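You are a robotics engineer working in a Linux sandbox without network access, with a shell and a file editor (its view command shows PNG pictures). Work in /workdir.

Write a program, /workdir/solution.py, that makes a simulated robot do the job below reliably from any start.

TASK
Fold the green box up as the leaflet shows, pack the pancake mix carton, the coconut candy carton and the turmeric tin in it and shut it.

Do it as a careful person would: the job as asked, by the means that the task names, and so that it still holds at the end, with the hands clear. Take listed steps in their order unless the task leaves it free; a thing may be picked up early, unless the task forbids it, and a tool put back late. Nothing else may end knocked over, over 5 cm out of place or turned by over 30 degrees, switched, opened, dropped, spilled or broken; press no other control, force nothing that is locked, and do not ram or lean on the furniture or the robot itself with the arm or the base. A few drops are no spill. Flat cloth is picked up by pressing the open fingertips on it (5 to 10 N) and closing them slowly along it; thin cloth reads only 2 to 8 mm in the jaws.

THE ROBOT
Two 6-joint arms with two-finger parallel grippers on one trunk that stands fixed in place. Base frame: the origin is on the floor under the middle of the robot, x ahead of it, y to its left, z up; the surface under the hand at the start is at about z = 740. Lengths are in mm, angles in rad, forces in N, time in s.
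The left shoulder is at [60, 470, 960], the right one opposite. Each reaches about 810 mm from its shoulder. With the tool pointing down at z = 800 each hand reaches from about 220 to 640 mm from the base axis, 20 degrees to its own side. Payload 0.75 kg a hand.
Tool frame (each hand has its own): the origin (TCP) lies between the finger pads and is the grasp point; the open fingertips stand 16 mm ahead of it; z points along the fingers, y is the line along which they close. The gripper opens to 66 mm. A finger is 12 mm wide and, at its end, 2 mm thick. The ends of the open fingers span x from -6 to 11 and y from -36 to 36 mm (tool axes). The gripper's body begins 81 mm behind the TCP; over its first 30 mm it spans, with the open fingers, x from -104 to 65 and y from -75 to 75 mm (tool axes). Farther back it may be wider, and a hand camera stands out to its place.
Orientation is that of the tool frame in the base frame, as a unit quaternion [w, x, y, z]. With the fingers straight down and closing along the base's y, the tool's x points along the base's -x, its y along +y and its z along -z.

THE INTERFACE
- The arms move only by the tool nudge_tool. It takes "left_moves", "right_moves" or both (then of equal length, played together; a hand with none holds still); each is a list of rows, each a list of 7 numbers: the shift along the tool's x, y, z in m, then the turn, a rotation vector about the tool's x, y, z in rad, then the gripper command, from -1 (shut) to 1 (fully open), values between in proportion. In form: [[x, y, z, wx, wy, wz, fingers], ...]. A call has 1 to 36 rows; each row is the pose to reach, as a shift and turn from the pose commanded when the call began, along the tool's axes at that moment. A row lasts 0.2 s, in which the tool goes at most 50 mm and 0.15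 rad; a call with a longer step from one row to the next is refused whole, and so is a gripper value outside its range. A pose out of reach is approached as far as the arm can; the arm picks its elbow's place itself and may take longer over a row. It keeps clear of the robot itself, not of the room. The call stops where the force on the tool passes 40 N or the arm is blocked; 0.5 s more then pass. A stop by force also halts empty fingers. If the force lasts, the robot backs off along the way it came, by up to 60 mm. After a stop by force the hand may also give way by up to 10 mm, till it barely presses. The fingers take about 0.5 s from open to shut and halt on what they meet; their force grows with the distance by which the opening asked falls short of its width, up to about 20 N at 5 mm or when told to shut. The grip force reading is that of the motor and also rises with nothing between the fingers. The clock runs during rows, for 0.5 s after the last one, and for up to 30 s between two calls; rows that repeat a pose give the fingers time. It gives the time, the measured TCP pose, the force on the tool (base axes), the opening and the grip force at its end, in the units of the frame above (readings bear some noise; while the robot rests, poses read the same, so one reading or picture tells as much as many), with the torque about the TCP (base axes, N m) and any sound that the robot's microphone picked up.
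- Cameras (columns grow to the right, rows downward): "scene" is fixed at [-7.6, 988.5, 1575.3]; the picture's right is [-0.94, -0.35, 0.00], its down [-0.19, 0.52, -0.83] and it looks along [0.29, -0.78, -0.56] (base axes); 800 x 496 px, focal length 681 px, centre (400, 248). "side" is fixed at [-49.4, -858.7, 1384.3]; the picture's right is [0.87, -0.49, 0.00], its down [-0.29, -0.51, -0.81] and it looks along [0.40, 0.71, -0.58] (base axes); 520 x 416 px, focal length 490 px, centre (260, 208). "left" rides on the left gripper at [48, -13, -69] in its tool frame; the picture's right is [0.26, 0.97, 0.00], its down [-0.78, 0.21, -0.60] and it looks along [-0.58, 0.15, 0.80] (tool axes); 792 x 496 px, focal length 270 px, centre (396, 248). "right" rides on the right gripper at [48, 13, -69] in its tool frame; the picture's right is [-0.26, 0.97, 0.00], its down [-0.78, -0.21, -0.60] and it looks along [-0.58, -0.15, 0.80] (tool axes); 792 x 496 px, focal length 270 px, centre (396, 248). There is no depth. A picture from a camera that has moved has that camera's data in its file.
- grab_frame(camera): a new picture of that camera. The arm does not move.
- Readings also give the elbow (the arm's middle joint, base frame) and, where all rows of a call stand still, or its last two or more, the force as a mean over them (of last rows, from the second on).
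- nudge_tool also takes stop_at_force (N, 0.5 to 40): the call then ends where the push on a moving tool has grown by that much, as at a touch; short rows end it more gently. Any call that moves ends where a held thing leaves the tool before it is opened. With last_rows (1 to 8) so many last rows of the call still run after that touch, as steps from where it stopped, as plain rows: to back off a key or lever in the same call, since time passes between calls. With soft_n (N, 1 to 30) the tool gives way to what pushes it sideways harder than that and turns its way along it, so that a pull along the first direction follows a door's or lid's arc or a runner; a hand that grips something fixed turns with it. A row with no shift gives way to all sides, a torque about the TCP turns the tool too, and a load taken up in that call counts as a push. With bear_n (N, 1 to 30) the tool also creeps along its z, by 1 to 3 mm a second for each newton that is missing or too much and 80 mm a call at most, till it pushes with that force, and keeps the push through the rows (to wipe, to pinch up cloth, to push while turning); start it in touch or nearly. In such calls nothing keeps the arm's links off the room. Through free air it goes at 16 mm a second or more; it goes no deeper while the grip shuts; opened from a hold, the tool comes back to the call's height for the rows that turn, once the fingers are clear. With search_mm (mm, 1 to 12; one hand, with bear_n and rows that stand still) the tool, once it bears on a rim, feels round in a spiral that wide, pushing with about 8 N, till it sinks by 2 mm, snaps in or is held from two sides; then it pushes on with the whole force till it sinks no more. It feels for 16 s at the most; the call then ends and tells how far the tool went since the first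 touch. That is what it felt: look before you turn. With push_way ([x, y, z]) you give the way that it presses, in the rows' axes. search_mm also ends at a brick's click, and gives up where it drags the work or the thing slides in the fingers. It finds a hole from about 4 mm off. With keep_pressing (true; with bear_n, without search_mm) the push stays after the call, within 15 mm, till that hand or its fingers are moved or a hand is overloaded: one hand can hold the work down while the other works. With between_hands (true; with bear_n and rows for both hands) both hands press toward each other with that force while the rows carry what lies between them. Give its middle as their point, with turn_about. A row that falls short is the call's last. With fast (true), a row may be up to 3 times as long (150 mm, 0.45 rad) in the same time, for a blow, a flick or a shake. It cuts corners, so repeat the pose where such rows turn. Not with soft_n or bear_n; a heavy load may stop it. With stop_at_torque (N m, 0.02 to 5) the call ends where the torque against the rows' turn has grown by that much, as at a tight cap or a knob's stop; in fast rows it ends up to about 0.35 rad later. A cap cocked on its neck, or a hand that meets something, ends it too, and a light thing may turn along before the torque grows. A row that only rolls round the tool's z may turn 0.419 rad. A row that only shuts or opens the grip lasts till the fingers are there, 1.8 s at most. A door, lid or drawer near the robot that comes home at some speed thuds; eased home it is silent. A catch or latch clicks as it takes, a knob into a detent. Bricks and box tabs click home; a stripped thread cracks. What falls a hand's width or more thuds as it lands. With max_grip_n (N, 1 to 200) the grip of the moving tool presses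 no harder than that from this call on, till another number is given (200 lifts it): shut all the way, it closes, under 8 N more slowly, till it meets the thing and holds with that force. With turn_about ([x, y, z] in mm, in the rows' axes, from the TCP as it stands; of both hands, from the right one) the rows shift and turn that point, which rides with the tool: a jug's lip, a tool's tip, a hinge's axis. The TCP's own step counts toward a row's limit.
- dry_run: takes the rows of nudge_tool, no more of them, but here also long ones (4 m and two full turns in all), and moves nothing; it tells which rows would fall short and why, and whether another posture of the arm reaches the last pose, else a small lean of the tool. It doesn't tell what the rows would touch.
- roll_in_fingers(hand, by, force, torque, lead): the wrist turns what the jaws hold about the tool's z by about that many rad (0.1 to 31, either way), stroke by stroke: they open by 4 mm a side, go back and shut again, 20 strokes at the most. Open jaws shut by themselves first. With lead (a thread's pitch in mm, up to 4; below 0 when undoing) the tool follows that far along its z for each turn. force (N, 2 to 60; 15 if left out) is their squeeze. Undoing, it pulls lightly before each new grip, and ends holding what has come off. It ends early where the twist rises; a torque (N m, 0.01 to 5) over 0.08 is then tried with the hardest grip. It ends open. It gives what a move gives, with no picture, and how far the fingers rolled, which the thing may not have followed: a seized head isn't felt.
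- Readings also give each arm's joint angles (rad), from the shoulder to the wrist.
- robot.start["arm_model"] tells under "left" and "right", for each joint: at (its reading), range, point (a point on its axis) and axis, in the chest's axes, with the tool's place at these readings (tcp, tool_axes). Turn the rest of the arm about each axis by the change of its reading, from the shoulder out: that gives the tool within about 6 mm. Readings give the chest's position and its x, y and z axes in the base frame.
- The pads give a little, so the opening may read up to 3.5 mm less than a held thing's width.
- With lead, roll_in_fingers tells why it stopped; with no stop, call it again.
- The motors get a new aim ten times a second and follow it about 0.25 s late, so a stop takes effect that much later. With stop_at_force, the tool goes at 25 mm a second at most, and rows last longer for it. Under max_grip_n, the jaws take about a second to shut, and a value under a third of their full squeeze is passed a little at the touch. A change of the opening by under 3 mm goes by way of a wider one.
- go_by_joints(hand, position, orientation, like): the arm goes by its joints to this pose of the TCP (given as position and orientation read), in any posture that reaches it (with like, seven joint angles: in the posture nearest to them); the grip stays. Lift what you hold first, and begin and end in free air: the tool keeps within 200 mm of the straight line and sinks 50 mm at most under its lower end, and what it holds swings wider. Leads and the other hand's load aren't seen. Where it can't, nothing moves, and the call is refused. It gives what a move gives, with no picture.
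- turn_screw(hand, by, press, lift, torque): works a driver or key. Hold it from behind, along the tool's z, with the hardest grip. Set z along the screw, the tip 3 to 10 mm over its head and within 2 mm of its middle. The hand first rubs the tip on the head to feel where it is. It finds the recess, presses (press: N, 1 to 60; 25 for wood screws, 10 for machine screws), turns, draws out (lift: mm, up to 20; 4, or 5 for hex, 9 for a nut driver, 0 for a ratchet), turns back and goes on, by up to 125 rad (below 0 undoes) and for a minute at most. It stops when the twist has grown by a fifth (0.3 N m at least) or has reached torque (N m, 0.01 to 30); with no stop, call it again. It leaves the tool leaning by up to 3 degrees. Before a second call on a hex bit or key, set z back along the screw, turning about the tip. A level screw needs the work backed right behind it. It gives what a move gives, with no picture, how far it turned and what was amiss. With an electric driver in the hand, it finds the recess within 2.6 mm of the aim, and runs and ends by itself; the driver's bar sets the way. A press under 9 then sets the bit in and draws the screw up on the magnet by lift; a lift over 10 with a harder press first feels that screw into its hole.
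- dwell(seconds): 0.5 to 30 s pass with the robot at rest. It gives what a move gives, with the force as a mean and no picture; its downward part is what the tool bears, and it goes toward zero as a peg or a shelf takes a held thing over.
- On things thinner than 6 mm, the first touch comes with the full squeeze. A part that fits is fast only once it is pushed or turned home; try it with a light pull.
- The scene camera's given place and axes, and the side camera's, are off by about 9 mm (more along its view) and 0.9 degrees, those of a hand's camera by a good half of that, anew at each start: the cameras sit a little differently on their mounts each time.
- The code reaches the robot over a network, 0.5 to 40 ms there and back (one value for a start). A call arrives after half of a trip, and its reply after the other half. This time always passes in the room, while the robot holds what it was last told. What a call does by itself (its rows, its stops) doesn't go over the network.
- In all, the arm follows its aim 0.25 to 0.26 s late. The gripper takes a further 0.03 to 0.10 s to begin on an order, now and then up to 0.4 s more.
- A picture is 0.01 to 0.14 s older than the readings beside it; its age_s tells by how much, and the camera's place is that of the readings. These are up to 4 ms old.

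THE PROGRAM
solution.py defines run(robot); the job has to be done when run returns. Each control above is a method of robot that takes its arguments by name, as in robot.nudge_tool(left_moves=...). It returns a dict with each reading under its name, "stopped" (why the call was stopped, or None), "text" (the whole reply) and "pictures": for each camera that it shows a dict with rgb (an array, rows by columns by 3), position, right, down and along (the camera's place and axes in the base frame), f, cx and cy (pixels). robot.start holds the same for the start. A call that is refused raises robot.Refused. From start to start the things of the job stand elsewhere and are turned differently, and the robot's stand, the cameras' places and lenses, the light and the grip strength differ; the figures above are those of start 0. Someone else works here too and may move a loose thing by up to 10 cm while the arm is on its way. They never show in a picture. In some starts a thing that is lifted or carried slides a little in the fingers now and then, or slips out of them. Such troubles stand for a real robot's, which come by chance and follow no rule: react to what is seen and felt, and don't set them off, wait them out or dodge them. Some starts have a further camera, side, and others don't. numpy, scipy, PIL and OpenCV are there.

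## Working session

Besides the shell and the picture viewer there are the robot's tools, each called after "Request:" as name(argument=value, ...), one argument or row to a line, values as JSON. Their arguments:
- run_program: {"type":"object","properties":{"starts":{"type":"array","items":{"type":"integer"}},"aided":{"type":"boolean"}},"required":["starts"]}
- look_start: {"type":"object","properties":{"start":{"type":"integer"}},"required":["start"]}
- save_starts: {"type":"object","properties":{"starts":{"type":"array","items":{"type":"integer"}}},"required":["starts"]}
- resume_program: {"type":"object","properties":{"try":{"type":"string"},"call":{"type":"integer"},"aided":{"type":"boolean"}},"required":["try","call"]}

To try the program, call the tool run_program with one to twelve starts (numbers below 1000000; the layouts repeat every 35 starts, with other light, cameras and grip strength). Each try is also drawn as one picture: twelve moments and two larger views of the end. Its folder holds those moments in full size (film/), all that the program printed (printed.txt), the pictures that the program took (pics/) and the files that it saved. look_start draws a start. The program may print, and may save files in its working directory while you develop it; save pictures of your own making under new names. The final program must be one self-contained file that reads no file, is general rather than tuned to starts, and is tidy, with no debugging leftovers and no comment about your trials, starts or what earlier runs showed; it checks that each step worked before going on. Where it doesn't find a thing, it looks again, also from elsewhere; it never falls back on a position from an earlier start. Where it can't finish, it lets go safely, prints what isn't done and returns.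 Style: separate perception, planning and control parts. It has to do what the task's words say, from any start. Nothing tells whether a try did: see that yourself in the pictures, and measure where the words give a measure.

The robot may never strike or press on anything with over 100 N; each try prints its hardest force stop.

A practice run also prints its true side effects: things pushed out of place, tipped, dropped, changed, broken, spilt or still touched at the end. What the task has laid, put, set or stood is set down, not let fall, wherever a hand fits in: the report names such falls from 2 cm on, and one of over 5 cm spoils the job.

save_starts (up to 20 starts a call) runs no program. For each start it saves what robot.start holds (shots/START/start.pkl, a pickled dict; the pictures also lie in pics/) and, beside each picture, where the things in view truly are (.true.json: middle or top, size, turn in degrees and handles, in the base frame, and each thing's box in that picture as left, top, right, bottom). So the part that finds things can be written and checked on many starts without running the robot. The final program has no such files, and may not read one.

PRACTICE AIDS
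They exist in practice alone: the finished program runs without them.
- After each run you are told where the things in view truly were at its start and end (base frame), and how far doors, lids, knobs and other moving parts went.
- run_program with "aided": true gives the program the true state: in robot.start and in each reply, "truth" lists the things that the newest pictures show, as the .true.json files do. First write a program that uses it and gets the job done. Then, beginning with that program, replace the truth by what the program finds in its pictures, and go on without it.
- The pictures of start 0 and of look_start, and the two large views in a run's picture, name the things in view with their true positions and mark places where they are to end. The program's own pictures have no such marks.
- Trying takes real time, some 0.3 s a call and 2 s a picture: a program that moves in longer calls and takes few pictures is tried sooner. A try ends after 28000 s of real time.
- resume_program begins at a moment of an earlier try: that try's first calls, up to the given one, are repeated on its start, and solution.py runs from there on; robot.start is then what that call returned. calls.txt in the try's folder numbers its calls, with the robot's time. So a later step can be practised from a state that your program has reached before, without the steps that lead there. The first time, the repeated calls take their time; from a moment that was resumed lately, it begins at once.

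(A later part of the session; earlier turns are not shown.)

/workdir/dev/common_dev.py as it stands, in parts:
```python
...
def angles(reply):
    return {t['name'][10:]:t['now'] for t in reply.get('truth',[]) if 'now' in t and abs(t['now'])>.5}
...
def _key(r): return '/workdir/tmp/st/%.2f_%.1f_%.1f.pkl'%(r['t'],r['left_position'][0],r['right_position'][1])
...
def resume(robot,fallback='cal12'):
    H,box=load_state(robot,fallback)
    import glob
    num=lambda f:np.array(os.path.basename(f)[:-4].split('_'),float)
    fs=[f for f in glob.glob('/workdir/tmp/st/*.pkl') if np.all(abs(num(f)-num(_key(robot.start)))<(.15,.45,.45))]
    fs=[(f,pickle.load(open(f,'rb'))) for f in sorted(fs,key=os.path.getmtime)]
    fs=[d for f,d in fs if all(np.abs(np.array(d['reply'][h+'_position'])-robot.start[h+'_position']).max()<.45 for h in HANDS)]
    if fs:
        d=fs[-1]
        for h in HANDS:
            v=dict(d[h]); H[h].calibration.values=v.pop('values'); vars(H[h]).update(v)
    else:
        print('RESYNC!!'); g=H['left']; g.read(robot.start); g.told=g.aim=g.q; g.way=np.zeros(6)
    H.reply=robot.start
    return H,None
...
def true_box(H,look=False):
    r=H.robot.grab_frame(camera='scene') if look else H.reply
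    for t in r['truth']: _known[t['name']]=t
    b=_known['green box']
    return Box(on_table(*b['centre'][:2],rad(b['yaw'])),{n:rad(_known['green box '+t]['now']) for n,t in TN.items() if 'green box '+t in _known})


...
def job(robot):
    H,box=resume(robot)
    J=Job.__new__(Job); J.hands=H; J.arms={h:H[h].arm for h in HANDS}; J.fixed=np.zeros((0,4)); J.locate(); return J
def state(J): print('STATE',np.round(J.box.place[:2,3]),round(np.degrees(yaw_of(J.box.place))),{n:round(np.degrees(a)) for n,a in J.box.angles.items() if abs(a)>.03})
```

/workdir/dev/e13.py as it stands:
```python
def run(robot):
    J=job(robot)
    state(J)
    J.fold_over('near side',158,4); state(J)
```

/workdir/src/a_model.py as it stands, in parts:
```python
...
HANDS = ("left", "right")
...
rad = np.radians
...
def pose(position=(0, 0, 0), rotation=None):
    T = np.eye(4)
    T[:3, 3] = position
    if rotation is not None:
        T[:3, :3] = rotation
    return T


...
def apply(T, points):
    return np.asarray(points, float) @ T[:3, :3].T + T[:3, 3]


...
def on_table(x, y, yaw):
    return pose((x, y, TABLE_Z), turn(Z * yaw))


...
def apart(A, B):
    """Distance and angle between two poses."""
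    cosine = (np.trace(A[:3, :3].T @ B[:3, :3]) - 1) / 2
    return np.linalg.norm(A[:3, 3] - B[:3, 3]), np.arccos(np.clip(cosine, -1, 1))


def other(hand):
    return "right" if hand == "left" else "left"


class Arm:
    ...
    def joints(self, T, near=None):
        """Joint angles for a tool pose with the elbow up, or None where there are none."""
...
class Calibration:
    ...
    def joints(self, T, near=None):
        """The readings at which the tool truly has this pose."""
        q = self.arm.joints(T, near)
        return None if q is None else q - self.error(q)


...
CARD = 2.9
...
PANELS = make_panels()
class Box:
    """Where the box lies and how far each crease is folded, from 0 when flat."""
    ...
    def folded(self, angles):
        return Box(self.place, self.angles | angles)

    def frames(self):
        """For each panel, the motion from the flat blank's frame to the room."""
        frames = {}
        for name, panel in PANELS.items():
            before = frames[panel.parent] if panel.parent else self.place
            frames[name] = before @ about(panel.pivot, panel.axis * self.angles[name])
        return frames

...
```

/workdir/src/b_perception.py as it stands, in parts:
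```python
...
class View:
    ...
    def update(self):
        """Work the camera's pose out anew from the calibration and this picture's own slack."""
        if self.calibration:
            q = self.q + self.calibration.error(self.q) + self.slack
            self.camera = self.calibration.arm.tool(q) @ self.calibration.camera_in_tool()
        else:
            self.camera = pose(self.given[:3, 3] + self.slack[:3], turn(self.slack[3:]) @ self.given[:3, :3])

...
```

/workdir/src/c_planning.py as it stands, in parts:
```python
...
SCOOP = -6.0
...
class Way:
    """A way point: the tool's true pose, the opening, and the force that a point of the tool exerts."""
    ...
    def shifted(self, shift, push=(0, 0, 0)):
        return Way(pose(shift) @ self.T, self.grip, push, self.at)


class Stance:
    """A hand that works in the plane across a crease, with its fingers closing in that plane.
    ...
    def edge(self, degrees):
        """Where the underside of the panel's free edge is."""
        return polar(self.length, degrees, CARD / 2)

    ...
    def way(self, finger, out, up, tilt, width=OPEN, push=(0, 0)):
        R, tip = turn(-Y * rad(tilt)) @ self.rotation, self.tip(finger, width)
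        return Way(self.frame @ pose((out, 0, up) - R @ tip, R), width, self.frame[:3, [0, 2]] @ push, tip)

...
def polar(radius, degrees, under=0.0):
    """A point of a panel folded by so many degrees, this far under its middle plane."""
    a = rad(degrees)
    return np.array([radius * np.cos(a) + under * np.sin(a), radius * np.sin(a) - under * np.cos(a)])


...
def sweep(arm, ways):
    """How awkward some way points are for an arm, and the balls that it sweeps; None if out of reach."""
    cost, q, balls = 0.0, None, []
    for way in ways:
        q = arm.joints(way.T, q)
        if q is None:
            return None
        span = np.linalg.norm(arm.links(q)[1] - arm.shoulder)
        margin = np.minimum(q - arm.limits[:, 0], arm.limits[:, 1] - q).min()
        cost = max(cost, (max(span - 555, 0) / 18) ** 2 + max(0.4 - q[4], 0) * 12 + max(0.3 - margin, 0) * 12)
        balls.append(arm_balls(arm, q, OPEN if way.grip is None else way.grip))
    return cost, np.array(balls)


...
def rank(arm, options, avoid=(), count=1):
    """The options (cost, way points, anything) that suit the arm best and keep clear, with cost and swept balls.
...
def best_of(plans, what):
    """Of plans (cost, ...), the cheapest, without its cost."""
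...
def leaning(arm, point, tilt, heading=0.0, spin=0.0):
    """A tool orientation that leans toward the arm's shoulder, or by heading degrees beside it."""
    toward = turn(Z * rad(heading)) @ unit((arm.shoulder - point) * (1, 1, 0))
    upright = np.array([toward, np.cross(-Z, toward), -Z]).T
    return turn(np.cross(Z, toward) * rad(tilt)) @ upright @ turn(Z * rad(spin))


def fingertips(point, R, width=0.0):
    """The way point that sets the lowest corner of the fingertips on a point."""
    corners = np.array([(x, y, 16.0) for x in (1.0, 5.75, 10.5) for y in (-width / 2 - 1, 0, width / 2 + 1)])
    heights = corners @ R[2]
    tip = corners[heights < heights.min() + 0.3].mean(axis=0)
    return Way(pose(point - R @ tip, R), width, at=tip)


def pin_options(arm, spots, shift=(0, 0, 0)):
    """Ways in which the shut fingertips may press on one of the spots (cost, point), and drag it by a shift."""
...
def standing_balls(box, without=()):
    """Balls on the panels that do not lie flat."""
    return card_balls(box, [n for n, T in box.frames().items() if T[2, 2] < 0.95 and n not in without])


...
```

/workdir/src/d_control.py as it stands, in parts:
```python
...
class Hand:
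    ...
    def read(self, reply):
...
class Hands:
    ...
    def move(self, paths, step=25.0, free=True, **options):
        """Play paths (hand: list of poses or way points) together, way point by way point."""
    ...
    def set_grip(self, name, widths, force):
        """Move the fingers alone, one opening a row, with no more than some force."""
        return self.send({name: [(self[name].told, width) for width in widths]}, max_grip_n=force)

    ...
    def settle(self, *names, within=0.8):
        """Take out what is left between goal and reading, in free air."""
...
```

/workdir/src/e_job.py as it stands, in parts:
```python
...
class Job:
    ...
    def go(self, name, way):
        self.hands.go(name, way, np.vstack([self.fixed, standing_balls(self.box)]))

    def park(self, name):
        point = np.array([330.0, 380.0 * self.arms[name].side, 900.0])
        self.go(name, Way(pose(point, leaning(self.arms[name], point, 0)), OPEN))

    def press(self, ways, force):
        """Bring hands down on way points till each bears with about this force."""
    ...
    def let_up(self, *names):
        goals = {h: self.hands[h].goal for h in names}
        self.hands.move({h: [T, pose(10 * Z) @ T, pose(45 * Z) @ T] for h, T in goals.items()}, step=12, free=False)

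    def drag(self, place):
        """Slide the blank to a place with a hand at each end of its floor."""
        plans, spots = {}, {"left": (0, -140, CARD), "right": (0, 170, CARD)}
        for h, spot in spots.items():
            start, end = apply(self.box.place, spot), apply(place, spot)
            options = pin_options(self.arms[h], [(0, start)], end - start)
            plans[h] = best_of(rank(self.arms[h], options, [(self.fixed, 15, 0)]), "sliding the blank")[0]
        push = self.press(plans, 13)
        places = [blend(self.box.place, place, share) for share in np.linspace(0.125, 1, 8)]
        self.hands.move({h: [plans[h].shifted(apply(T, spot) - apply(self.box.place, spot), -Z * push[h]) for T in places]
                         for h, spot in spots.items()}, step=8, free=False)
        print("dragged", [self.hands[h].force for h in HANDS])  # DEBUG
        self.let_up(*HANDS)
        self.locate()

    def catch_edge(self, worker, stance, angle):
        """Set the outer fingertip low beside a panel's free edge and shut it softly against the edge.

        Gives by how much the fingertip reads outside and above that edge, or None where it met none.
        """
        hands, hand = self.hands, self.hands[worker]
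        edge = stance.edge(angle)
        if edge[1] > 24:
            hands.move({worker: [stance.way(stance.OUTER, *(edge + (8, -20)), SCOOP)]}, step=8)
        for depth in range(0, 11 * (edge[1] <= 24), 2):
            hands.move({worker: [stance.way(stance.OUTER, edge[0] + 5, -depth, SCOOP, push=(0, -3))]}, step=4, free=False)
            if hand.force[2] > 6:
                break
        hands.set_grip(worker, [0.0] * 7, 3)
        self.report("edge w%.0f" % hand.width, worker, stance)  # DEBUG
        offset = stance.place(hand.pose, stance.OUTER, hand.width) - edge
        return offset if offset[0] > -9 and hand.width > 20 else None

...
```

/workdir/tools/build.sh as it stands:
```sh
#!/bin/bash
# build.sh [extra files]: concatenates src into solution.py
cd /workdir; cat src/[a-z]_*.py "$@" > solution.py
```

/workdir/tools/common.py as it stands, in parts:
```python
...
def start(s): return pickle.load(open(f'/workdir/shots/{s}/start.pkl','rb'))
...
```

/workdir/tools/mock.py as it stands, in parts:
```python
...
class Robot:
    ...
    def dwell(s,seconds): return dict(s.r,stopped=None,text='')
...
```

Request:
resume_program(
  try="runs/031_start12",
  call=109,
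  aided=true,
)

```text
start 12: the program crashed; ended at 232 s after 3 calls; force stops 0; side effects: none; picture: runs/032_start12/film.png
truly, at the start (base frame, mm): green box middle [459.0, 78.0, 741.0], turned -175.0 degrees; pancake mix carton middle [408.0, -432.0, 752.0], turned -172.0 degrees; green box inside top [459.0, 76.0, 743.0], turned -175.0 degrees; coconut candy carton middle [631.0, 349.0, 750.0], turned -27.0 degrees; turmeric tin middle [300.0, 374.0, 751.0], turned -114.0 degrees; green box right back ear middle [353.0, -55.0, 741.0], turned to 0.0 degrees (shut 90.0, open 0.0); green box right lid wing middle [374.0, -176.0, 741.0], turned to 0.0 degrees (shut 90.0, open 0.0); green box back wall middle [470.0, -45.0, 741.0], turned to -0.0 degrees (shut 90.0, open 0.0); green box right front ear middle [330.0, 189.0, 741.0], turned to -0.0 degrees (shut 90.0, open 0.0); green box right side middle [341.0, 67.0, 741.0], turned to 0.0 degrees (shut 90.0, open 0.0); green box lid middle [481.0, -162.0, 741.0], turned to 0.0 degrees (shut 90.0, open 0.0); green box inner wall middle [441.0, 260.0, 741.0], turned to -0.0 degrees (shut 90.0, open 0.0); green box wall top middle [444.0, 230.0, 741.0], turned to -0.0 degrees (shut 90.0, open 0.0); green box front wall middle [447.0, 201.0, 741.0], turned to -0.0 degrees (shut 90.0, open 0.0); green box lid flap middle [492.0, -275.0, 741.0], turned to 0.0 degrees (shut 90.0, open 0.0); green box left back ear middle [588.0, -33.0, 741.0], turned to 0.0 degrees (shut 90.0, open 0.0)
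truly, at the end (base frame, mm): green box middle [427.0, 53.0, 741.0], turned -173.0 degrees; pancake mix carton middle [408.0, -432.0, 752.0], turned -172.0 degrees; green box inside top [428.0, 52.0, 743.0], turned -173.0 degrees; coconut candy carton middle [631.0, 349.0, 750.0], turned -27.0 degrees; turmeric tin middle [300.0, 374.0, 751.0], turned -114.0 degrees; green box left side middle [516.0, 64.0, 768.0], turned to 94.6 degrees (shut 90.0, open 0.0); green box left front ear middle [521.0, 181.0, 769.0], turned to -42.0 degrees (shut 90.0, open 0.0); green box left back ear middle [550.0, -47.0, 770.0], turned to -43.0 degrees (shut 90.0, open 0.0); green box front wall middle [412.0, 176.0, 742.0], turned to 0.1 degrees (shut 90.0, open 0.0); green box wall top middle [409.0, 205.0, 742.0], turned to 0.5 degrees (shut 90.0, open 0.0); green box back wall middle [442.0, -69.0, 741.0], turned to 0.0 degrees (shut 90.0, open 0.0); green box inner wall middle [405.0, 235.0, 742.0], turned to -0.0 degrees (shut 90.0, open 0.0); green box right side middle [310.0, 39.0, 742.0], turned to 0.1 degrees (shut 90.0, open 0.0); leaflet middle [771.0, 62.0, 873.0], turned -83.0 degrees; green box right front ear middle [295.0, 161.0, 742.0], turned to 0.0 degrees (shut 90.0, open 0.0); green box right back ear middle [325.0, -83.0, 742.0], turned to 0.1 degrees (shut 90.0, open 0.0)
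truly, parts that move: green box right back ear turns from 90 (shut) to 0 (open) degrees: 0 at the start, 0 to 0.1 on the way, 0.1 at the end; green box right lid wing turns from 90 (shut) to 0 (open) degrees: 0 at the start, 0 to 0.2 on the way, 0.2 at the end; green box back wall turns from 90 (shut) to 0 (open) degrees: -0 at the start, -0 to 0.1 on the way, 0 at the end; green box right front ear turns from 90 (shut) to 0 (open) degrees: -0 at the start, -0 to -0 on the way, 0 at the end; green box right side turns from 90 (shut) to 0 (open) degrees: 0 at the start, 0 to 0.1 on the way, 0.1 at the end; green box lid turns from 90 (shut) to 0 (open) degrees: 0 at the start, -0.1 to 0 on the way, -0 at the end; green box inner wall turns from 90 (shut) to 0 (open) degrees: -0 at the start, -0 to -0 on the way, -0 at the end; green box wall top turns from 90 (shut) to 0 (open) degrees: -0 at the start, -0 to 0.6 on the way, 0.5 at the end
RESYNC!!
STATE [427.  53.] -173 {'far side': 95, 'far front ear': -42, 'far back ear': -43}
  plan the near side 4.3
== near side right 0 -20 -1 pin [-125.  -60.    1.] [ 0.13 -0.31 -0.94]
stopped: None ['right hand out of reach, approached as far as the arm can: row 5 (row 5: joint 2 at its end (1 is at the shoulder); short by 22.0 mm and 0.07 rad)']
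Traceback (most recent call last):
  File "solution.py", line 1163, in run
    J.fold_over('near side',158,4); state(J)
    ~~~~~~~~~~~^^^^^^^^^^^^^^^^^^^
  File "solution.py", line 1039, in fold_over
    self.go(worker, stance.way(stance.OUTER, stance.length + 8, stance.length + 10, SCOOP))
    ~~~~~~~^^^^^^^^^^^^^^^^^^^^^^^^^^^^^^^^^^^^^^^^^^^^^^^^^^^^^^^^^^^^^^^^^^^^^^^^^^^^^^^^
  File "solution.py", line 913, in go
    self.hands.go(name, way, np.vstack([self.fixed, standing_balls(self.box)]))
    ~~~~~~~~~~~~~^^^^^^^^^^^^^^^^^^^^^^^^^^^^^^^^^^^^^^^^^^^^^^^^^^^^^^^^^^^^^^
  File "solution.py", line 806, in go
    return self.play({name: [(q, grip, np.zeros(6)) for q in path]})
           ~~~~~~~~~^^^^^^^^^^^^^^^^^^^^^^^^^^^^^^^^^^^^^^^^^^^^^^^^
  File "solution.py", line 829, in play
    reply = self.send(orders, **options)
  File "solution.py", line 1117, in _saving_send
    return _save(self,_send(self,*a,**k))
                      ~~~~~^^^^^^^^^^^^^
  File "solution.py", line 862, in send
    raise Stopped(reply["stopped"] or "a pose was out of reach")
<run_path>.Stopped: a pose was out of reach
```

```bash
cd /workdir; ls tmp/st | grep -E '^(219|221|230)\.'; sed -n '107,113p' runs/032_start12/calls.txt; python3 - <<'E'
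s=open('dev/common_dev.py').read()
i=s.index("    fs=[f for f in glob.glob('/workdir/tmp/st/*.pkl') if np.all"); j=s.index("    H.reply=robot.start")
s=s[:i]+'''    fs=[f for f in glob.glob('/workdir/tmp/st/*.pkl') if np.all(abs(num(f)-num(_key(robot.start)))<(3,4,4))]
    ds=[pickle.load(open(f,'rb')) for f in sorted(fs,key=os.path.getmtime,reverse=True)]
    far=lambda d:sum(np.abs(np.array(d['reply'][h+'_position'])-robot.start[h+'_position']).max()+.2*abs(d['reply'][h+'_grip_width']-robot.start[h+'_grip_width']) for h in HANDS)+abs(d['reply']['t']-robot.start['t'])
    if not ds: raise SystemExit('RESYNC!! '+_key(robot.start))
    d=min(ds,key=far); print('resumed at',_key(robot.start)[16:],'off %.2f'%far(d))
    for h in HANDS:
        v=dict(d[h]); H[h].calibration.values=v.pop('values'); vars(H[h]).update(v)
'''+s[j:]
open('dev/common_dev.py','w').write(s)
E
tools/build.sh dev/common_dev.py dev/e13.py;N=3 python3 tools/mock.py runs/031_start12 109
```

```text
219.00_293.3_-208.6.pkl
219.70_512.1_45.7.pkl
221.30_512.5_40.1.pkl
221.50_293.3_-212.8.pkl
230.30_329.4_38.6.pkl
230.40_326.8_38.6.pkl
107 219.7 s nudge_tool
108 219.8 s grab_frame
109 221.3 s nudge_tool
110 221.4 s grab_frame
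111 230.3 s nudge_tool
112 231.9 s nudge_tool
edge w0 tip [23.3 -5.8] r,u 23.3 -5.9 F [-4. -2.] ang 0.1 [0. 0.]
STATE [427.  53.] -173 {'far side': 95, 'far front ear': -42, 'far back ear': -43}

mock time 86 calls 91
```

Request:
resume_program(
  try="runs/031_start12",
  call=109,
  aided=true,
)

```text
start 12: the program ran to its end; ended at 320 s after 39 calls; force stops 0; side effects: none; picture: runs/033_start12/film.png
truly, at the start (base frame, mm): green box middle [459.0, 78.0, 741.0], turned -175.0 degrees; pancake mix carton middle [408.0, -432.0, 752.0], turned -172.0 degrees; green box inside top [459.0, 76.0, 743.0], turned -175.0 degrees; coconut candy carton middle [631.0, 349.0, 750.0], turned -27.0 degrees; turmeric tin middle [300.0, 374.0, 751.0], turned -114.0 degrees; green box right back ear middle [353.0, -55.0, 741.0], turned to 0.0 degrees (shut 90.0, open 0.0); green box right lid wing middle [374.0, -176.0, 741.0], turned to 0.0 degrees (shut 90.0, open 0.0); green box back wall middle [470.0, -45.0, 741.0], turned to -0.0 degrees (shut 90.0, open 0.0); green box right front ear middle [330.0, 189.0, 741.0], turned to -0.0 degrees (shut 90.0, open 0.0); green box right side middle [341.0, 67.0, 741.0], turned to 0.0 degrees (shut 90.0, open 0.0); green box lid middle [481.0, -162.0, 741.0], turned to 0.0 degrees (shut 90.0, open 0.0); green box inner wall middle [441.0, 260.0, 741.0], turned to -0.0 degrees (shut 90.0, open 0.0); green box wall top middle [444.0, 230.0, 741.0], turned to -0.0 degrees (shut 90.0, open 0.0); green box front wall middle [447.0, 201.0, 741.0], turned to -0.0 degrees (shut 90.0, open 0.0); green box lid flap middle [492.0, -275.0, 741.0], turned to 0.0 degrees (shut 90.0, open 0.0); green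 box left back ear middle [588.0, -33.0, 741.0], turned to 0.0 degrees (shut 90.0, open 0.0)
truly, at the end (base frame, mm): green box middle [435.0, 56.0, 742.0], turned -170.0 degrees; pancake mix carton middle [408.0, -432.0, 752.0], turned -172.0 degrees; green box inside top [436.0, 55.0, 743.0], turned -170.0 degrees; coconut candy carton middle [631.0, 349.0, 750.0], turned -27.0 degrees; turmeric tin middle [300.0, 374.0, 751.0], turned -114.0 degrees; green box right side middle [343.0, 41.0, 768.0], turned to 85.7 degrees (shut 90.0, open 0.0); green box front wall middle [415.0, 178.0, 742.0], turned to 0.2 degrees (shut 90.0, open 0.0); green box left side middle [524.0, 71.0, 768.0], turned to 94.3 degrees (shut 90.0, open 0.0); green box left front ear middle [524.0, 188.0, 769.0], turned to -41.9 degrees (shut 90.0, open 0.0); green box wall top middle [410.0, 207.0, 742.0], turned to 0.5 degrees (shut 90.0, open 0.0); green box right back ear middle [354.0, -80.0, 767.0], turned to -18.2 degrees (shut 90.0, open 0.0); green box inner wall middle [405.0, 236.0, 742.0], turned to -0.0 degrees (shut 90.0, open 0.0); green box right front ear middle [314.0, 158.0, 767.0], turned to -18.2 degrees (shut 90.0, open 0.0); green box back wall middle [456.0, -65.0, 742.0], turned to -0.0 degrees (shut 90.0, open 0.0); green box left back ear middle [562.0, -39.0, 769.0], turned to -42.9 degrees (shut 90.0, open 0.0); green box right lid wing middle [370.0, -203.0, 742.0], turned to 0.1 degrees (shut 90.0, open 0.0)
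truly, parts that move: green box right back ear turns from 90 (shut) to 0 (open) degrees: 0 at the start, -43.7 to 0.1 on the way, -18.2 at the end; green box right lid wing turns from 90 (shut) to 0 (open) degrees: 0 at the start, 0 to 0.1 on the way, 0.1 at the end; green box back wall turns from 90 (shut) to 0 (open) degrees: -0 at the start, -0 to 0.1 on the way, -0 at the end; green box right front ear turns from 90 (shut) to 0 (open) degrees: -0 at the start, -43.7 to -0 on the way, -18.2 at the end; green box right side turns from 90 (shut) to 0 (open) degrees: 0 at the start, 0 to 151 on the way, 85.7 at the end; green box lid turns from 90 (shut) to 0 (open) degrees: 0 at the start, -0.1 to 0 on the way, -0.1 at the end; green box inner wall turns from 90 (shut) to 0 (open) degrees: -0 at the start, -0 to -0 on the way, -0 at the end; green box wall top turns from 90 (shut) to 0 (open) degrees: -0 at the start, -0 to 0.5 on the way, 0.5 at the end
resumed at 221.30_512.0_40.2.pkl off 0.60
STATE [427.  53.] -173 {'far side': 95, 'far front ear': -42, 'far back ear': -43}
  plan the near side 4.3
== near side right 0 -20 -1 pin [-125.  -60.    1.] [ 0.13 -0.31 -0.94]
press {'left': (array([-0.4,  0.4, 18.5]), 11.4)}
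edge w56 tip [55.7  1.5] r,u 55.7 1.4 F [ 7. 10.] ang 0.1 [0. 0.]
raised w33 tip [49.8  6.1] r,u 50.1 2.1 F [ 4. -4.] ang 4.5 [-2. -1.]
eased tip [56.3 12.9] r,u 56.5 12.2 F [-1. -2.] ang 0.7 [-2. -1.]
edge w55 tip [55.6  1.9] r,u 55.6 1.2 F [ 6. 13.] ang 0.7 [-2. -1.]
raised w0 tip [ 0. 50.] r,u 0.4 50.0 F [3. 0.] ang 0.4 [-3.  1.]
edge w56 tip [55.1  1.7] r,u 55.1 1.3 F [ 3. 10.] ang 0.4 [0. 0.]
raised w36 tip [49.6  4.3] r,u 49.7 1.4 F [ 5. -4.] ang 3.4 [-1.  0.]
eased tip [56.  11.6] r,u 56.2 10.7 F [ 0. -2.] ang 0.9 [-1.  0.]
edge w44 tip [49.7  1.3] r,u 49.7 0.6 F [ 5. 11.] ang 0.8 [-1.  0.]
raised w27 tip [21.5 45.9] r,u 50.6 1.4 F [9. 3.] ang 63.3 [-6.  0.]
over tip [-26.8  19.6] r,u 33.2 -0.1 F [17. 21.] ang 143.9 [-6.  0.]
held tip [-28.9  16.8] r,u 33.4 -0.6 F [10. 15.] ang 151.0 [-6.  0.]
done tip [26.7 76.2] r,u 78.0 -20.9 F [ 0. -1.] ang 85.7 [-6.  0.]
STATE [435.  56.] -170 {'near side': 86, 'near front ear': -18, 'near back ear': -18, 'far side': 94, 'far front ear': -42, 'far back ear': -43}
```

```bash
cd /workdir; tail -3 runs/033_start12/calls.txt
python3 - <<'E'
s=open('/workdir/src/c_planning.py').read()
s+='''

EAR_TOP, EAR_DEPTH, EAR_RADIUS = 24.3, 14.0, 36.0
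SHUT_FINGERS = np.array([(np.interp(back, (0, 66), x), s * (1.5 + back / 2), -back)
                         for back in range(0, 40, 2) for x in ((1, -27), (10.5, 32)) for s in (1, -1)]) - (5.75, 0, 0)


def ear_ways(box, name, R, angles, clear=0.0):
    """The shut fingers, dipped behind an ear's upper edge, touch it at some angles or keep this far from it."""
    frame = Stance(box, name, 0, 0, 1).frame
    upward = np.sign(frame[2, 1])
    fingers = SHUT_FINGERS @ R.T @ frame[:3, :3]
    dipped = fingers[upward * fingers[:, 1] < EAR_DEPTH][:, [0, 2]]
    ways = []
    for a in angles:
        out, up = polar(EAR_RADIUS, a, (dipped @ polar(1, a + 90)).max() + CARD / 2 + clear)
        tip = apply(frame, (out, upward * (EAR_TOP - EAR_DEPTH), up))
        ways.append(Way(pose(tip - R @ (5.75, 0, 16), R), 0.0))
    return ways


def plan_ears(arms, box, end, obstacles):
    """For the two ears at one end: the hand that folds them, its orientation for each, and the other hand's hold."""
    worker, toward = ("left", 1) if end == "front" else ("right", -1)
    orientations, swept = {}, []
    for name in (f"{side} {end} ear" for side in ("near", "far")):
        point, options = apply(box.frames()[name], PANELS[name].pivot), []
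        for tilt, heading, spin in product((0, 10, 20, 30), (-40, 0, 40), range(-90, 91, 45)):
            R = leaning(arms[worker], point, tilt, heading, spin)
            options.append(((tilt / 15) ** 2 + abs(heading) / 80 + abs(spin) / 100,
                            ear_ways(box, name, R, (-50, 20, 90, 155)), R))
        orientations[name], balls = best_of(rank(arms[worker], options, [(obstacles, 15, 0)]), "the " + name)
        swept.append(balls)
    spots = [((y / 70) ** 2, apply(box.place, (0, toward * y, CARD))) for y in (20, 45, 70)]
    avoid = [(np.vstack(swept), 25, 0), (standing_balls(box), 10, 0), (obstacles, 15, 0)]
    pin = best_of(rank(arms[other(worker)], pin_options(arms[other(worker)], spots), avoid), "holding the box")[0]
    return worker, orientations, pin
'''
open('/workdir/src/c_planning.py','w').write(s)
s=open('/workdir/src/e_job.py').read()
s+='''
    def push_ear(self, worker, name, R, final):
        """Sweep an ear round to some degrees with the shut fingertips."""
        hands, angle = self.hands, self.angle(name)
        start = ear_ways(self.box, name, R, [angle], 12)[0]
        self.go(worker, start.shifted(45 * Z))
        hands.move({worker: [start]}, step=12)
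        hands.move({worker: ear_ways(self.box, name, R, np.linspace(angle, final, 12))}, step=9, free=False)
        hands.settle(worker, within=1.5)
        hands.dwell(1.5)
        print(name, "pushed", np.degrees(true_box(hands).angles[name]).round(), np.degrees(true_box(hands).angles[PANELS[name].parent]).round(), hands[worker].force)  # DEBUG
        ways = ear_ways(self.box, name, R, np.linspace(final - 15, 72, 4), 4)
        hands.move({worker: ways + [ways[-1].shifted(45 * Z)]}, step=12, free=False)

    def fold_ears(self, end, final):
        worker, orientations, pin = plan_ears(self.arms, self.box, end, self.fixed)
        self.park(worker)
        self.press({other(worker): pin}, 17)
        for name, R in orientations.items():
            self.locate()
            self.push_ear(worker, name, R, final)
        self.let_up(other(worker))
        self.locate()
'''
old=s[s.index("        for depth in range(0, 11 * (edge[1] <= 24), 2):"):s.index("        hands.set_grip(worker, [0.0] * 7, 3)")]
s=s.replace(old,'''        else:
            self.touch_down(worker, stance.way(stance.OUTER, edge[0] + 5, -CARD / 2, SCOOP))
''')
s=s.replace("hands.set_grip(worker, [0.0] * 7, 3)","hands.set_grip(worker, [0.0] * 8, 4)")
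s=s.replace('''    def catch_edge(''','''    def touch_down(self, name, way):
        """Lower a hand toward a way point in small steps, till it rests lightly on what lies about there."""
        hands, hand = self.hands, self.hands[name]
        hands.move({name: [way.shifted(10 * Z), way.shifted(5 * Z)]}, step=4, free=False)
        free, lowest, unmoved = hand.force[2], hand.pose[2, 3], 0
        for height in np.arange(3.8, -9, -1.2):
            hands.move({name: [way.shifted(height * Z)]}, free=False)
            unmoved = (unmoved + 1) * (hand.pose[2, 3] > lowest - 0.4)
            lowest = hand.pose[2, 3]
            print("%.1f %.1f %.0f |" % (height, lowest - way.T[2, 3], hand.force[2]), end=" ")  # DEBUG
            if unmoved and hand.force[2] > min(free, 2) + 3:
                break

    def catch_edge(''')
open('/workdir/src/e_job.py','w').write(s)
E
cat > dev/e14.py <<'E'
def run(robot):
    J=job(robot)
    state(J)
    J.fold_ears('front',152); state(J)
    J.fold_ears('back',160); state(J)
E
tools/build.sh dev/common_dev.py dev/e14.py; N=24 python3 tools/mock.py runs/033_start12 $(grep nudge runs/033_start12/calls.txt | tail -1 | cut -d' ' -f1)
```

```text
146 318.1 s nudge_tool
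147 319.6 s nudge_tool
148 319.6 s grab_frame
resumed at 319.60_456.0_36.7.pkl off 0.00
STATE [435.  56.] -170 {'near side': 86, 'near front ear': -18, 'near back ear': -18, 'far side': 94, 'far front ear': -42, 'far back ear': -43}
  plan the near front ear 0.0
  plan the far front ear 0.3
  plan holding the box 1.9
press {'right': (array([ 0.4,  1.1, -1.5]), np.float64(42.2))}
near front ear pushed -18.0 86.0 [ 0.6  0.4 -2.2]
far front ear pushed -42.0 94.0 [ 0.6  0.4 -2.2]
STATE [435.  56.] -170 {'near side': 86, 'near front ear': -18, 'near back ear': -18, 'far side': 94, 'far front ear': -42, 'far back ear': -43}
  plan the near back ear 0.0
  plan the far back ear 9.4
  plan holding the box 2.0
press {'left': (array([ 0.6,  0.4, -2.2]), np.float64(42.2))}
near back ear pushed -18.0 86.0 [ 0.4  1.1 -1.5]
far back ear pushed -43.0 94.0 [ 0.4  1.1 -1.5]
STATE [435.  56.] -170 {'near side': 86, 'near front ear': -18, 'near back ear': -18, 'far side': 94, 'far front ear': -42, 'far back ear': -43}

mock time 82 calls 53
```

Request:
resume_program(
  try="runs/033_start12",
  call=147,
  aided=true,
)

```text
start 12: the program crashed; ended at 389 s after 40 calls; force stops 0; side effects: kit box is still touched; picture: runs/034_start12/film.png
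truly, at the start (base frame, mm): green box middle [459.0, 78.0, 741.0], turned -175.0 degrees; pancake mix carton middle [408.0, -432.0, 752.0], turned -172.0 degrees; green box inside top [459.0, 76.0, 743.0], turned -175.0 degrees; coconut candy carton middle [631.0, 349.0, 750.0], turned -27.0 degrees; turmeric tin middle [300.0, 374.0, 751.0], turned -114.0 degrees; green box right back ear middle [353.0, -55.0, 741.0], turned to 0.0 degrees (shut 90.0, open 0.0); green box right lid wing middle [374.0, -176.0, 741.0], turned to 0.0 degrees (shut 90.0, open 0.0); green box back wall middle [470.0, -45.0, 741.0], turned to -0.0 degrees (shut 90.0, open 0.0); green box right front ear middle [330.0, 189.0, 741.0], turned to -0.0 degrees (shut 90.0, open 0.0); green box right side middle [341.0, 67.0, 741.0], turned to 0.0 degrees (shut 90.0, open 0.0); green box lid middle [481.0, -162.0, 741.0], turned to 0.0 degrees (shut 90.0, open 0.0); green box inner wall middle [441.0, 260.0, 741.0], turned to -0.0 degrees (shut 90.0, open 0.0); green box wall top middle [444.0, 230.0, 741.0], turned to -0.0 degrees (shut 90.0, open 0.0); green box front wall middle [447.0, 201.0, 741.0], turned to -0.0 degrees (shut 90.0, open 0.0); green box lid flap middle [492.0, -275.0, 741.0], turned to 0.0 degrees (shut 90.0, open 0.0); green box left back ear middle [588.0, -33.0, 741.0], turned to 0.0 degrees (shut 90.0, open 0.0)
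truly, at the end (base frame, mm): green box middle [460.0, 61.0, 741.0], turned -168.0 degrees; pancake mix carton middle [408.0, -432.0, 752.0], turned -172.0 degrees; green box inside top [461.0, 59.0, 743.0], turned -168.0 degrees; coconut candy carton middle [631.0, 349.0, 750.0], turned -27.0 degrees; turmeric tin middle [300.0, 374.0, 751.0], turned -114.0 degrees; green box front wall middle [434.0, 181.0, 742.0], turned to 0.5 degrees (shut 90.0, open 0.0); green box right back ear middle [397.0, -78.0, 768.0], turned to 2.9 degrees (shut 90.0, open 0.0); green box wall top middle [428.0, 211.0, 742.0], turned to 0.5 degrees (shut 90.0, open 0.0); green box right front ear middle [344.0, 161.0, 768.0], turned to 1.1 degrees (shut 90.0, open 0.0); green box left front ear middle [525.0, 200.0, 768.0], turned to -6.8 degrees (shut 90.0, open 0.0); green box inner wall middle [422.0, 239.0, 743.0], turned to 1.1 degrees (shut 90.0, open 0.0); green box right side middle [369.0, 41.0, 768.0], turned to 85.9 degrees (shut 90.0, open 0.0); green box left side middle [548.0, 80.0, 768.0], turned to 94.5 degrees (shut 90.0, open 0.0); green box back wall middle [487.0, -60.0, 741.0], turned to 0.0 degrees (shut 90.0, open 0.0); green box right lid wing middle [407.0, -201.0, 742.0], turned to 0.1 degrees (shut 90.0, open 0.0); green box lid middle [512.0, -175.0, 741.0], turned to -0.0 degrees (shut 90.0, open 0.0)
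truly, parts that move: green box right back ear turns from 90 (shut) to 0 (open) degrees: 0 at the start, -43.7 to 2.9 on the way, 2.9 at the end; green box right lid wing turns from 90 (shut) to 0 (open) degrees: 0 at the start, 0 to 0.1 on the way, 0.1 at the end; green box back wall turns from 90 (shut) to 0 (open) degrees: -0 at the start, -0 to 0.2 on the way, 0 at the end; green box right front ear turns from 90 (shut) to 0 (open) degrees: -0 at the start, -43.7 to 2.7 on the way, 1.1 at the end; green box right side turns from 90 (shut) to 0 (open) degrees: 0 at the start, 0 to 151 on the way, 85.9 at the end; green box lid turns from 90 (shut) to 0 (open) degrees: 0 at the start, -0.2 to 0 on the way, -0 at the end; green box inner wall turns from 90 (shut) to 0 (open) degrees: -0 at the start, -0 to 1.2 on the way, 1.1 at the end; green box wall top turns from 90 (shut) to 0 (open) degrees: -0 at the start, -0 to 0.5 on the way, 0.5 at the end
resumed at 319.60_455.8_36.6.pkl off 0.30
STATE [435.  56.] -170 {'near side': 86, 'near front ear': -18, 'near back ear': -18, 'far side': 94, 'far front ear': -42, 'far back ear': -43}
  plan the near front ear 0.0
  plan the far front ear 0.3
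  plan holding the box 1.9
press {'right': (array([ 3.4,  3.3, 15.9]), np.float64(14.6))}
near front ear pushed -0.0 109.0 [ 1.3 -0.7 -1.6]
far front ear pushed -8.0 137.0 [ 6.7 -2.7 -0.8]
STATE [443.  51.] -174 {'near side': 86, 'near front ear': 3, 'near back ear': -18, 'far side': 95, 'far front ear': -7, 'far back ear': -43}
  plan the near back ear 0.0
  plan the far back ear 7.6
  plan holding the box 1.8
press {'left': (array([-3.2,  1.1, 16.2]), np.float64(3.8))}
near back ear pushed 3.0 98.0 [ 1.8  5.  -0.8]
Traceback (most recent call last):
  File "solution.py", line 1233, in run
    J.fold_ears('back',160); state(J)
    ~~~~~~~~~~~^^^^^^^^^^^^
  File "solution.py", line 1118, in fold_ears
    self.push_ear(worker, name, R, final)
    ~~~~~~~~~~~~~^^^^^^^^^^^^^^^^^^^^^^^^
  File "solution.py", line 1103, in push_ear
    self.go(worker, start.shifted(45 * Z))
    ~~~~~~~^^^^^^^^^^^^^^^^^^^^^^^^^^^^^^^
  File "solution.py", line 950, in go
    self.hands.go(name, way, np.vstack([self.fixed, standing_balls(self.box)]))
    ~~~~~~~~~~~~~^^^^^^^^^^^^^^^^^^^^^^^^^^^^^^^^^^^^^^^^^^^^^^^^^^^^^^^^^^^^^^
  File "solution.py", line 838, in go
    raise Failed(f"the {name} hand cannot reach {np.round(way.T[:3, 3])}")
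<run_path>.Failed: the right hand cannot reach [607.  -4. 842.]
```

```bash
cd /workdir
python3 - <<'E'
s=open('/workdir/src/c_planning.py').read()
s=s[:s.index('EAR_TOP, EAR_DEPTH')]
s+='''def ear_ways(box, name, lean, flip, angles, width=0.0):
    """The fingers hold an ear from above, leaning toward its crease, while it stands at some angles."""
    panel, ways = PANELS[name], []
    upward = np.sign(panel.pivot[0]) * X
    along = -np.cos(rad(lean)) * upward + np.sin(rad(lean)) * panel.outward
    R = np.array([np.cross(flip * Z, along), flip * Z, along]).T
    hold = pose(panel.pivot + 45 * panel.outward + 4 * upward - R @ (5.75, 0, 16), R)
    for a in angles:
        side = np.interp(a, (angles[0], angles[0] + 40), (box.angles[panel.parent], rad(87)))
        ways.append(Way(box.folded({name: rad(a), panel.parent: side}).frames()[name] @ hold, width))
    return ways


def plan_ears(arms, box, end, obstacles):
    """For the two ears at one end: the hand that folds them, its hold on each, and the other hand's on the floor."""
    worker, toward = ("left", 1) if end == "front" else ("right", -1)
    holds, swept = {}, []
    for name in (f"{side} {end} ear" for side in ("near", "far")):
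        angles = np.linspace(np.degrees(box.angles[name]), 160, 8)
        options = [(abs(lean - 6) / 10, ear_ways(box, name, lean, flip, angles), (lean, flip))
                   for lean, flip in product((-6, 0, 6, 12, 18), (1, -1))]
        holds[name], balls = best_of(rank(arms[worker], options, [(obstacles, 15, 0)]), "the " + name)
        swept.append(balls)
    spots = [((y / 70) ** 2, apply(box.place, (0, toward * y, CARD))) for y in (20, 45, 70, 120)]
    avoid = [(np.vstack(swept), 25, 0), (standing_balls(box), 10, 0), (obstacles, 15, 0)]
    pin = best_of(rank(arms[other(worker)], pin_options(arms[other(worker)], spots), avoid), "holding the box")[0]
    return worker, holds, pin
'''
s=s.replace('''        q = arm.joints(way.T, q)
        if q is None:
            return None
''','''        q, before = arm.joints(way.T, q), q
        if q is None or before is not None and np.abs(q - before).max() > 2:
            return None
''')
open('/workdir/src/c_planning.py','w').write(s)
s=open('/workdir/src/e_job.py').read()
s=s[:s.index('    def push_ear')]
s+='''    def turn_ear(self, worker, name, hold, final):
        """Pinch an ear and turn it about its crease to some degrees."""
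        hands, angle = self.hands, self.angle(name)
        start = ear_ways(self.box, name, *hold, [angle], 30.0)[0]
        self.go(worker, start.shifted(50 * Z))
        hands.move({worker: [start]}, step=12)
        hands.settle(worker)
        hands.set_grip(worker, [0.0] * 6, 10)
        there = ear_ways(self.box, name, *hold, np.linspace(angle, final, 20))
        hands.move({worker: there}, step=25, free=False)
        hands.dwell(1.5)
        print(name, hold, "pushed", np.degrees(true_box(hands).angles[name]).round(), np.degrees(true_box(hands).angles[PANELS[name].parent]).round(), hands[worker].force, hands[worker].width, apart(hands[worker].pose, there[-1].T))  # DEBUG
        back = ear_ways(self.box, name, *hold, [-90, *np.linspace(final, 90, 7)])[2:]
        free = Way(back[-1].T, 24.0)
        hands.move({worker: back + [free, free, free, free.shifted(50 * Z)]}, step=25, free=False, max_grip_n=200)

    def fold_ears(self, end, final):
        worker, holds, pin = plan_ears(self.arms, self.box, end, self.fixed)
        self.park(worker)
        self.press({other(worker): pin}, 15)
        for name, hold in holds.items():
            self.locate()
            self.turn_ear(worker, name, hold, final)
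        self.let_up(other(worker))
        self.locate()
'''
s=s.replace('''rank(self.arms[h], options, [(self.fixed, 15, 0)]), "sliding''','''rank(self.arms[h], options, [(self.fixed, 15, 0), (standing_balls(self.box), 10, 0)]), "sliding''')
open('/workdir/src/e_job.py','w').write(s)
E
cat > dev/e14.py <<'E'
def run(robot):
    J=job(robot)
    state(J)
    J.park('left')
    J.drag(on_table(392,-5,rad(178))); state(J)
    if os.environ.get('MOCK'): Job.locate=lambda s:None; J.box=Box(on_table(400,0,np.pi),J.box.angles)
    J.fold_ears('front',152); state(J)
    J.fold_ears('back',158); state(J)
E
tools/build.sh dev/common_dev.py dev/e14.py; N=24 python3 tools/mock.py runs/033_start12 147
```

```text
resumed at 319.60_456.0_36.7.pkl off 0.00
STATE [435.  56.] -170 {'near side': 86, 'near front ear': -18, 'near back ear': -18, 'far side': 94, 'far front ear': -42, 'far back ear': -43}
  plan sliding the blank 0.1
  plan sliding the blank 0.1
press {'left': (array([ 0.6,  0.4, -2.2]), np.float64(39.8)), 'right': (array([ 0.4,  1.1, -1.5]), np.float64(39.8))}
dragged [array([ 0.6,  0.4, -2.2]), array([ 0.4,  1.1, -1.5])]
STATE [435.  56.] -170 {'near side': 86, 'near front ear': -18, 'near back ear': -18, 'far side': 94, 'far front ear': -42, 'far back ear': -43}
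  plan the near front ear 2.7
  plan the far front ear 5.7
  plan holding the box 1.9
press {'right': (array([ 0.4,  1.1, -1.5]), np.float64(41.0))}
near front ear (6, -1) pushed -18.0 86.0 [ 0.6  0.4 -2.2] 0.0 (np.float64(6.929428291142673), np.float64(0.01928265395156075))
far front ear (6, -1) pushed -42.0 94.0 [ 0.6  0.4 -2.2] 0.0 (np.float64(4.5814310979486725), np.float64(0.01038695882154727))
STATE [400.   0.] 180 {'near side': 86, 'near front ear': -18, 'near back ear': -18, 'far side': 94, 'far front ear': -42, 'far back ear': -43}
  plan the near back ear 2.7
  plan the far back ear 5.7
  plan holding the box 1.9
press {'left': (array([ 0.6,  0.4, -2.2]), np.float64(41.0))}
near back ear (6, 1) pushed -18.0 86.0 [ 0.4  1.1 -1.5] 0.0 (np.float64(4.437511237337765), np.float64(0.010691172965804815))
far back ear (6, 1) pushed -43.0 94.0 [ 0.4  1.1 -1.5] 0.0 (np.float64(4.027070361955595), np.float64(0.01148216779658017))
STATE [400.   0.] 180 {'near side': 86, 'near front ear': -18, 'near back ear': -18, 'far side': 94, 'far front ear': -42, 'far back ear': -43}

mock time 136 calls 66
```

Request:
resume_program(
  try="runs/033_start12",
  call=147,
  aided=true,
)

```text
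start 12: the program ran to its end; ended at 469 s after 68 calls; force stops 0; side effects: none; picture: runs/035_start12/film.png
truly, at the start (base frame, mm): green box middle [459.0, 78.0, 741.0], turned -175.0 degrees; pancake mix carton middle [408.0, -432.0, 752.0], turned -172.0 degrees; green box inside top [459.0, 76.0, 743.0], turned -175.0 degrees; coconut candy carton middle [631.0, 349.0, 750.0], turned -27.0 degrees; turmeric tin middle [300.0, 374.0, 751.0], turned -114.0 degrees; green box right back ear middle [353.0, -55.0, 741.0], turned to 0.0 degrees (shut 90.0, open 0.0); green box right lid wing middle [374.0, -176.0, 741.0], turned to 0.0 degrees (shut 90.0, open 0.0); green box back wall middle [470.0, -45.0, 741.0], turned to -0.0 degrees (shut 90.0, open 0.0); green box right front ear middle [330.0, 189.0, 741.0], turned to -0.0 degrees (shut 90.0, open 0.0); green box right side middle [341.0, 67.0, 741.0], turned to 0.0 degrees (shut 90.0, open 0.0); green box lid middle [481.0, -162.0, 741.0], turned to 0.0 degrees (shut 90.0, open 0.0); green box inner wall middle [441.0, 260.0, 741.0], turned to -0.0 degrees (shut 90.0, open 0.0); green box wall top middle [444.0, 230.0, 741.0], turned to -0.0 degrees (shut 90.0, open 0.0); green box front wall middle [447.0, 201.0, 741.0], turned to -0.0 degrees (shut 90.0, open 0.0); green box lid flap middle [492.0, -275.0, 741.0], turned to 0.0 degrees (shut 90.0, open 0.0); green box left back ear middle [588.0, -33.0, 741.0], turned to 0.0 degrees (shut 90.0, open 0.0)
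truly, at the end (base frame, mm): green box middle [408.0, 0.0, 742.0], turned -178.0 degrees; pancake mix carton middle [408.0, -432.0, 752.0], turned -172.0 degrees; green box inside top [408.0, -1.0, 743.0], turned -178.0 degrees; coconut candy carton middle [631.0, 349.0, 750.0], turned -27.0 degrees; turmeric tin middle [300.0, 374.0, 751.0], turned -114.0 degrees; green box left front ear middle [466.0, 99.0, 767.0], turned to 84.0 degrees (shut 90.0, open 0.0); green box left back ear middle [473.0, -91.0, 767.0], turned to 88.6 degrees (shut 90.0, open 0.0); green box front wall middle [404.0, 123.0, 742.0], turned to 0.1 degrees (shut 90.0, open 0.0); green box wall top middle [403.0, 153.0, 742.0], turned to 0.5 degrees (shut 90.0, open 0.0); green box back wall middle [412.0, -123.0, 742.0], turned to -0.0 degrees (shut 90.0, open 0.0); green box left side middle [499.0, 3.0, 768.0], turned to 91.9 degrees (shut 90.0, open 0.0); green box inner wall middle [402.0, 183.0, 742.0], turned to -0.0 degrees (shut 90.0, open 0.0); green box right side middle [313.0, -3.0, 768.0], turned to 81.5 degrees (shut 90.0, open 0.0); green box right back ear middle [345.0, -96.0, 772.0], turned to 87.6 degrees (shut 90.0, open 0.0); green box lid middle [416.0, -241.0, 741.0], turned to 0.0 degrees (shut 90.0, open 0.0); green box left lid wing middle [524.0, -241.0, 742.0], turned to 0.1 degrees (shut 90.0, open 0.0)
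truly, parts that move: green box right back ear turns from 90 (shut) to 0 (open) degrees: 0 at the start, -19.5 to 158.7 on the way, 87.6 at the end; green box right lid wing turns from 90 (shut) to 0 (open) degrees: 0 at the start, 0 to 0.1 on the way, 0.1 at the end; green box back wall turns from 90 (shut) to 0 (open) degrees: -0 at the start, -0.1 to 0.2 on the way, -0 at the end; green box right front ear turns from 90 (shut) to 0 (open) degrees: -0 at the start, -20.1 to 150.7 on the way, 82.9 at the end; green box right side turns from 90 (shut) to 0 (open) degrees: 0 at the start, 0 to 85.8 on the way, 81.5 at the end; green box lid turns from 90 (shut) to 0 (open) degrees: 0 at the start, -0.1 to 0.1 on the way, 0 at the end; green box inner wall turns from 90 (shut) to 0 (open) degrees: -0 at the start, -0 to -0 on the way, -0 at the end; green box wall top turns from 90 (shut) to 0 (open) degrees: -0 at the start, -0 to 0.5 on the way, 0.5 at the end
resumed at 319.60_455.8_36.6.pkl off 0.30
STATE [435.  56.] -170 {'near side': 86, 'near back ear': -18, 'far side': 94, 'far front ear': -42, 'far back ear': -43}
  plan sliding the blank 0.1
  plan sliding the blank 0.1
press {'left': (array([-0.9, -0.8, 15.2]), 7.8), 'right': (array([-0.6,  1.1, 13.6]), 7.8)}
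dragged [array([-1.3,  8.1, 14.8]), array([4.8, 3. , 4. ])]
STATE [409.   0.] -179 {'near side': 86, 'near front ear': -18, 'near back ear': -18, 'far side': 94, 'far front ear': -42, 'far back ear': -43}
  plan the near front ear 2.8
  plan the far front ear 7.1
  plan holding the box 1.9
press {'right': (array([ 1.4, -0.4, 13.9]), np.float64(8.0))}
near front ear (6, -1) pushed 151.0 84.0 [-1.   1.8  1. ] 2.3 (np.float64(2.4222338643166434), np.float64(0.009783558240058115))
far front ear (6, -1) pushed 152.0 88.0 [-6.   4.9  2.9] 2.3 (np.float64(1.8474524237695118), np.float64(0.008575769263111656))
STATE [406.   0.] -179 {'near side': 86, 'near front ear': 83, 'near back ear': -18, 'far side': 89, 'far front ear': 84, 'far back ear': -43}
  plan the near back ear 2.2
  plan the far back ear 7.9
  plan holding the box 2.6
press {'left': (array([-4.1,  1.8, 14.1]), np.float64(3.0))}
near back ear (6, 1) pushed 159.0 83.0 [2.  5.  2.4] 2.6 (np.float64(2.8361894126199023), np.float64(0.01126050029703285))
far back ear (6, 1) pushed 160.0 92.0 [-1.5 -3.7  8.8] 2.6 (np.float64(11.578758161015458), np.float64(0.012024144288586223))
STATE [408.   0.] -178 {'near side': 82, 'near front ear': 83, 'near back ear': 88, 'far side': 92, 'far front ear': 84, 'far back ear': 89}
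```

```bash
cd /workdir; ls runs | tail -2
```

```text
034_start12
035_start12
```

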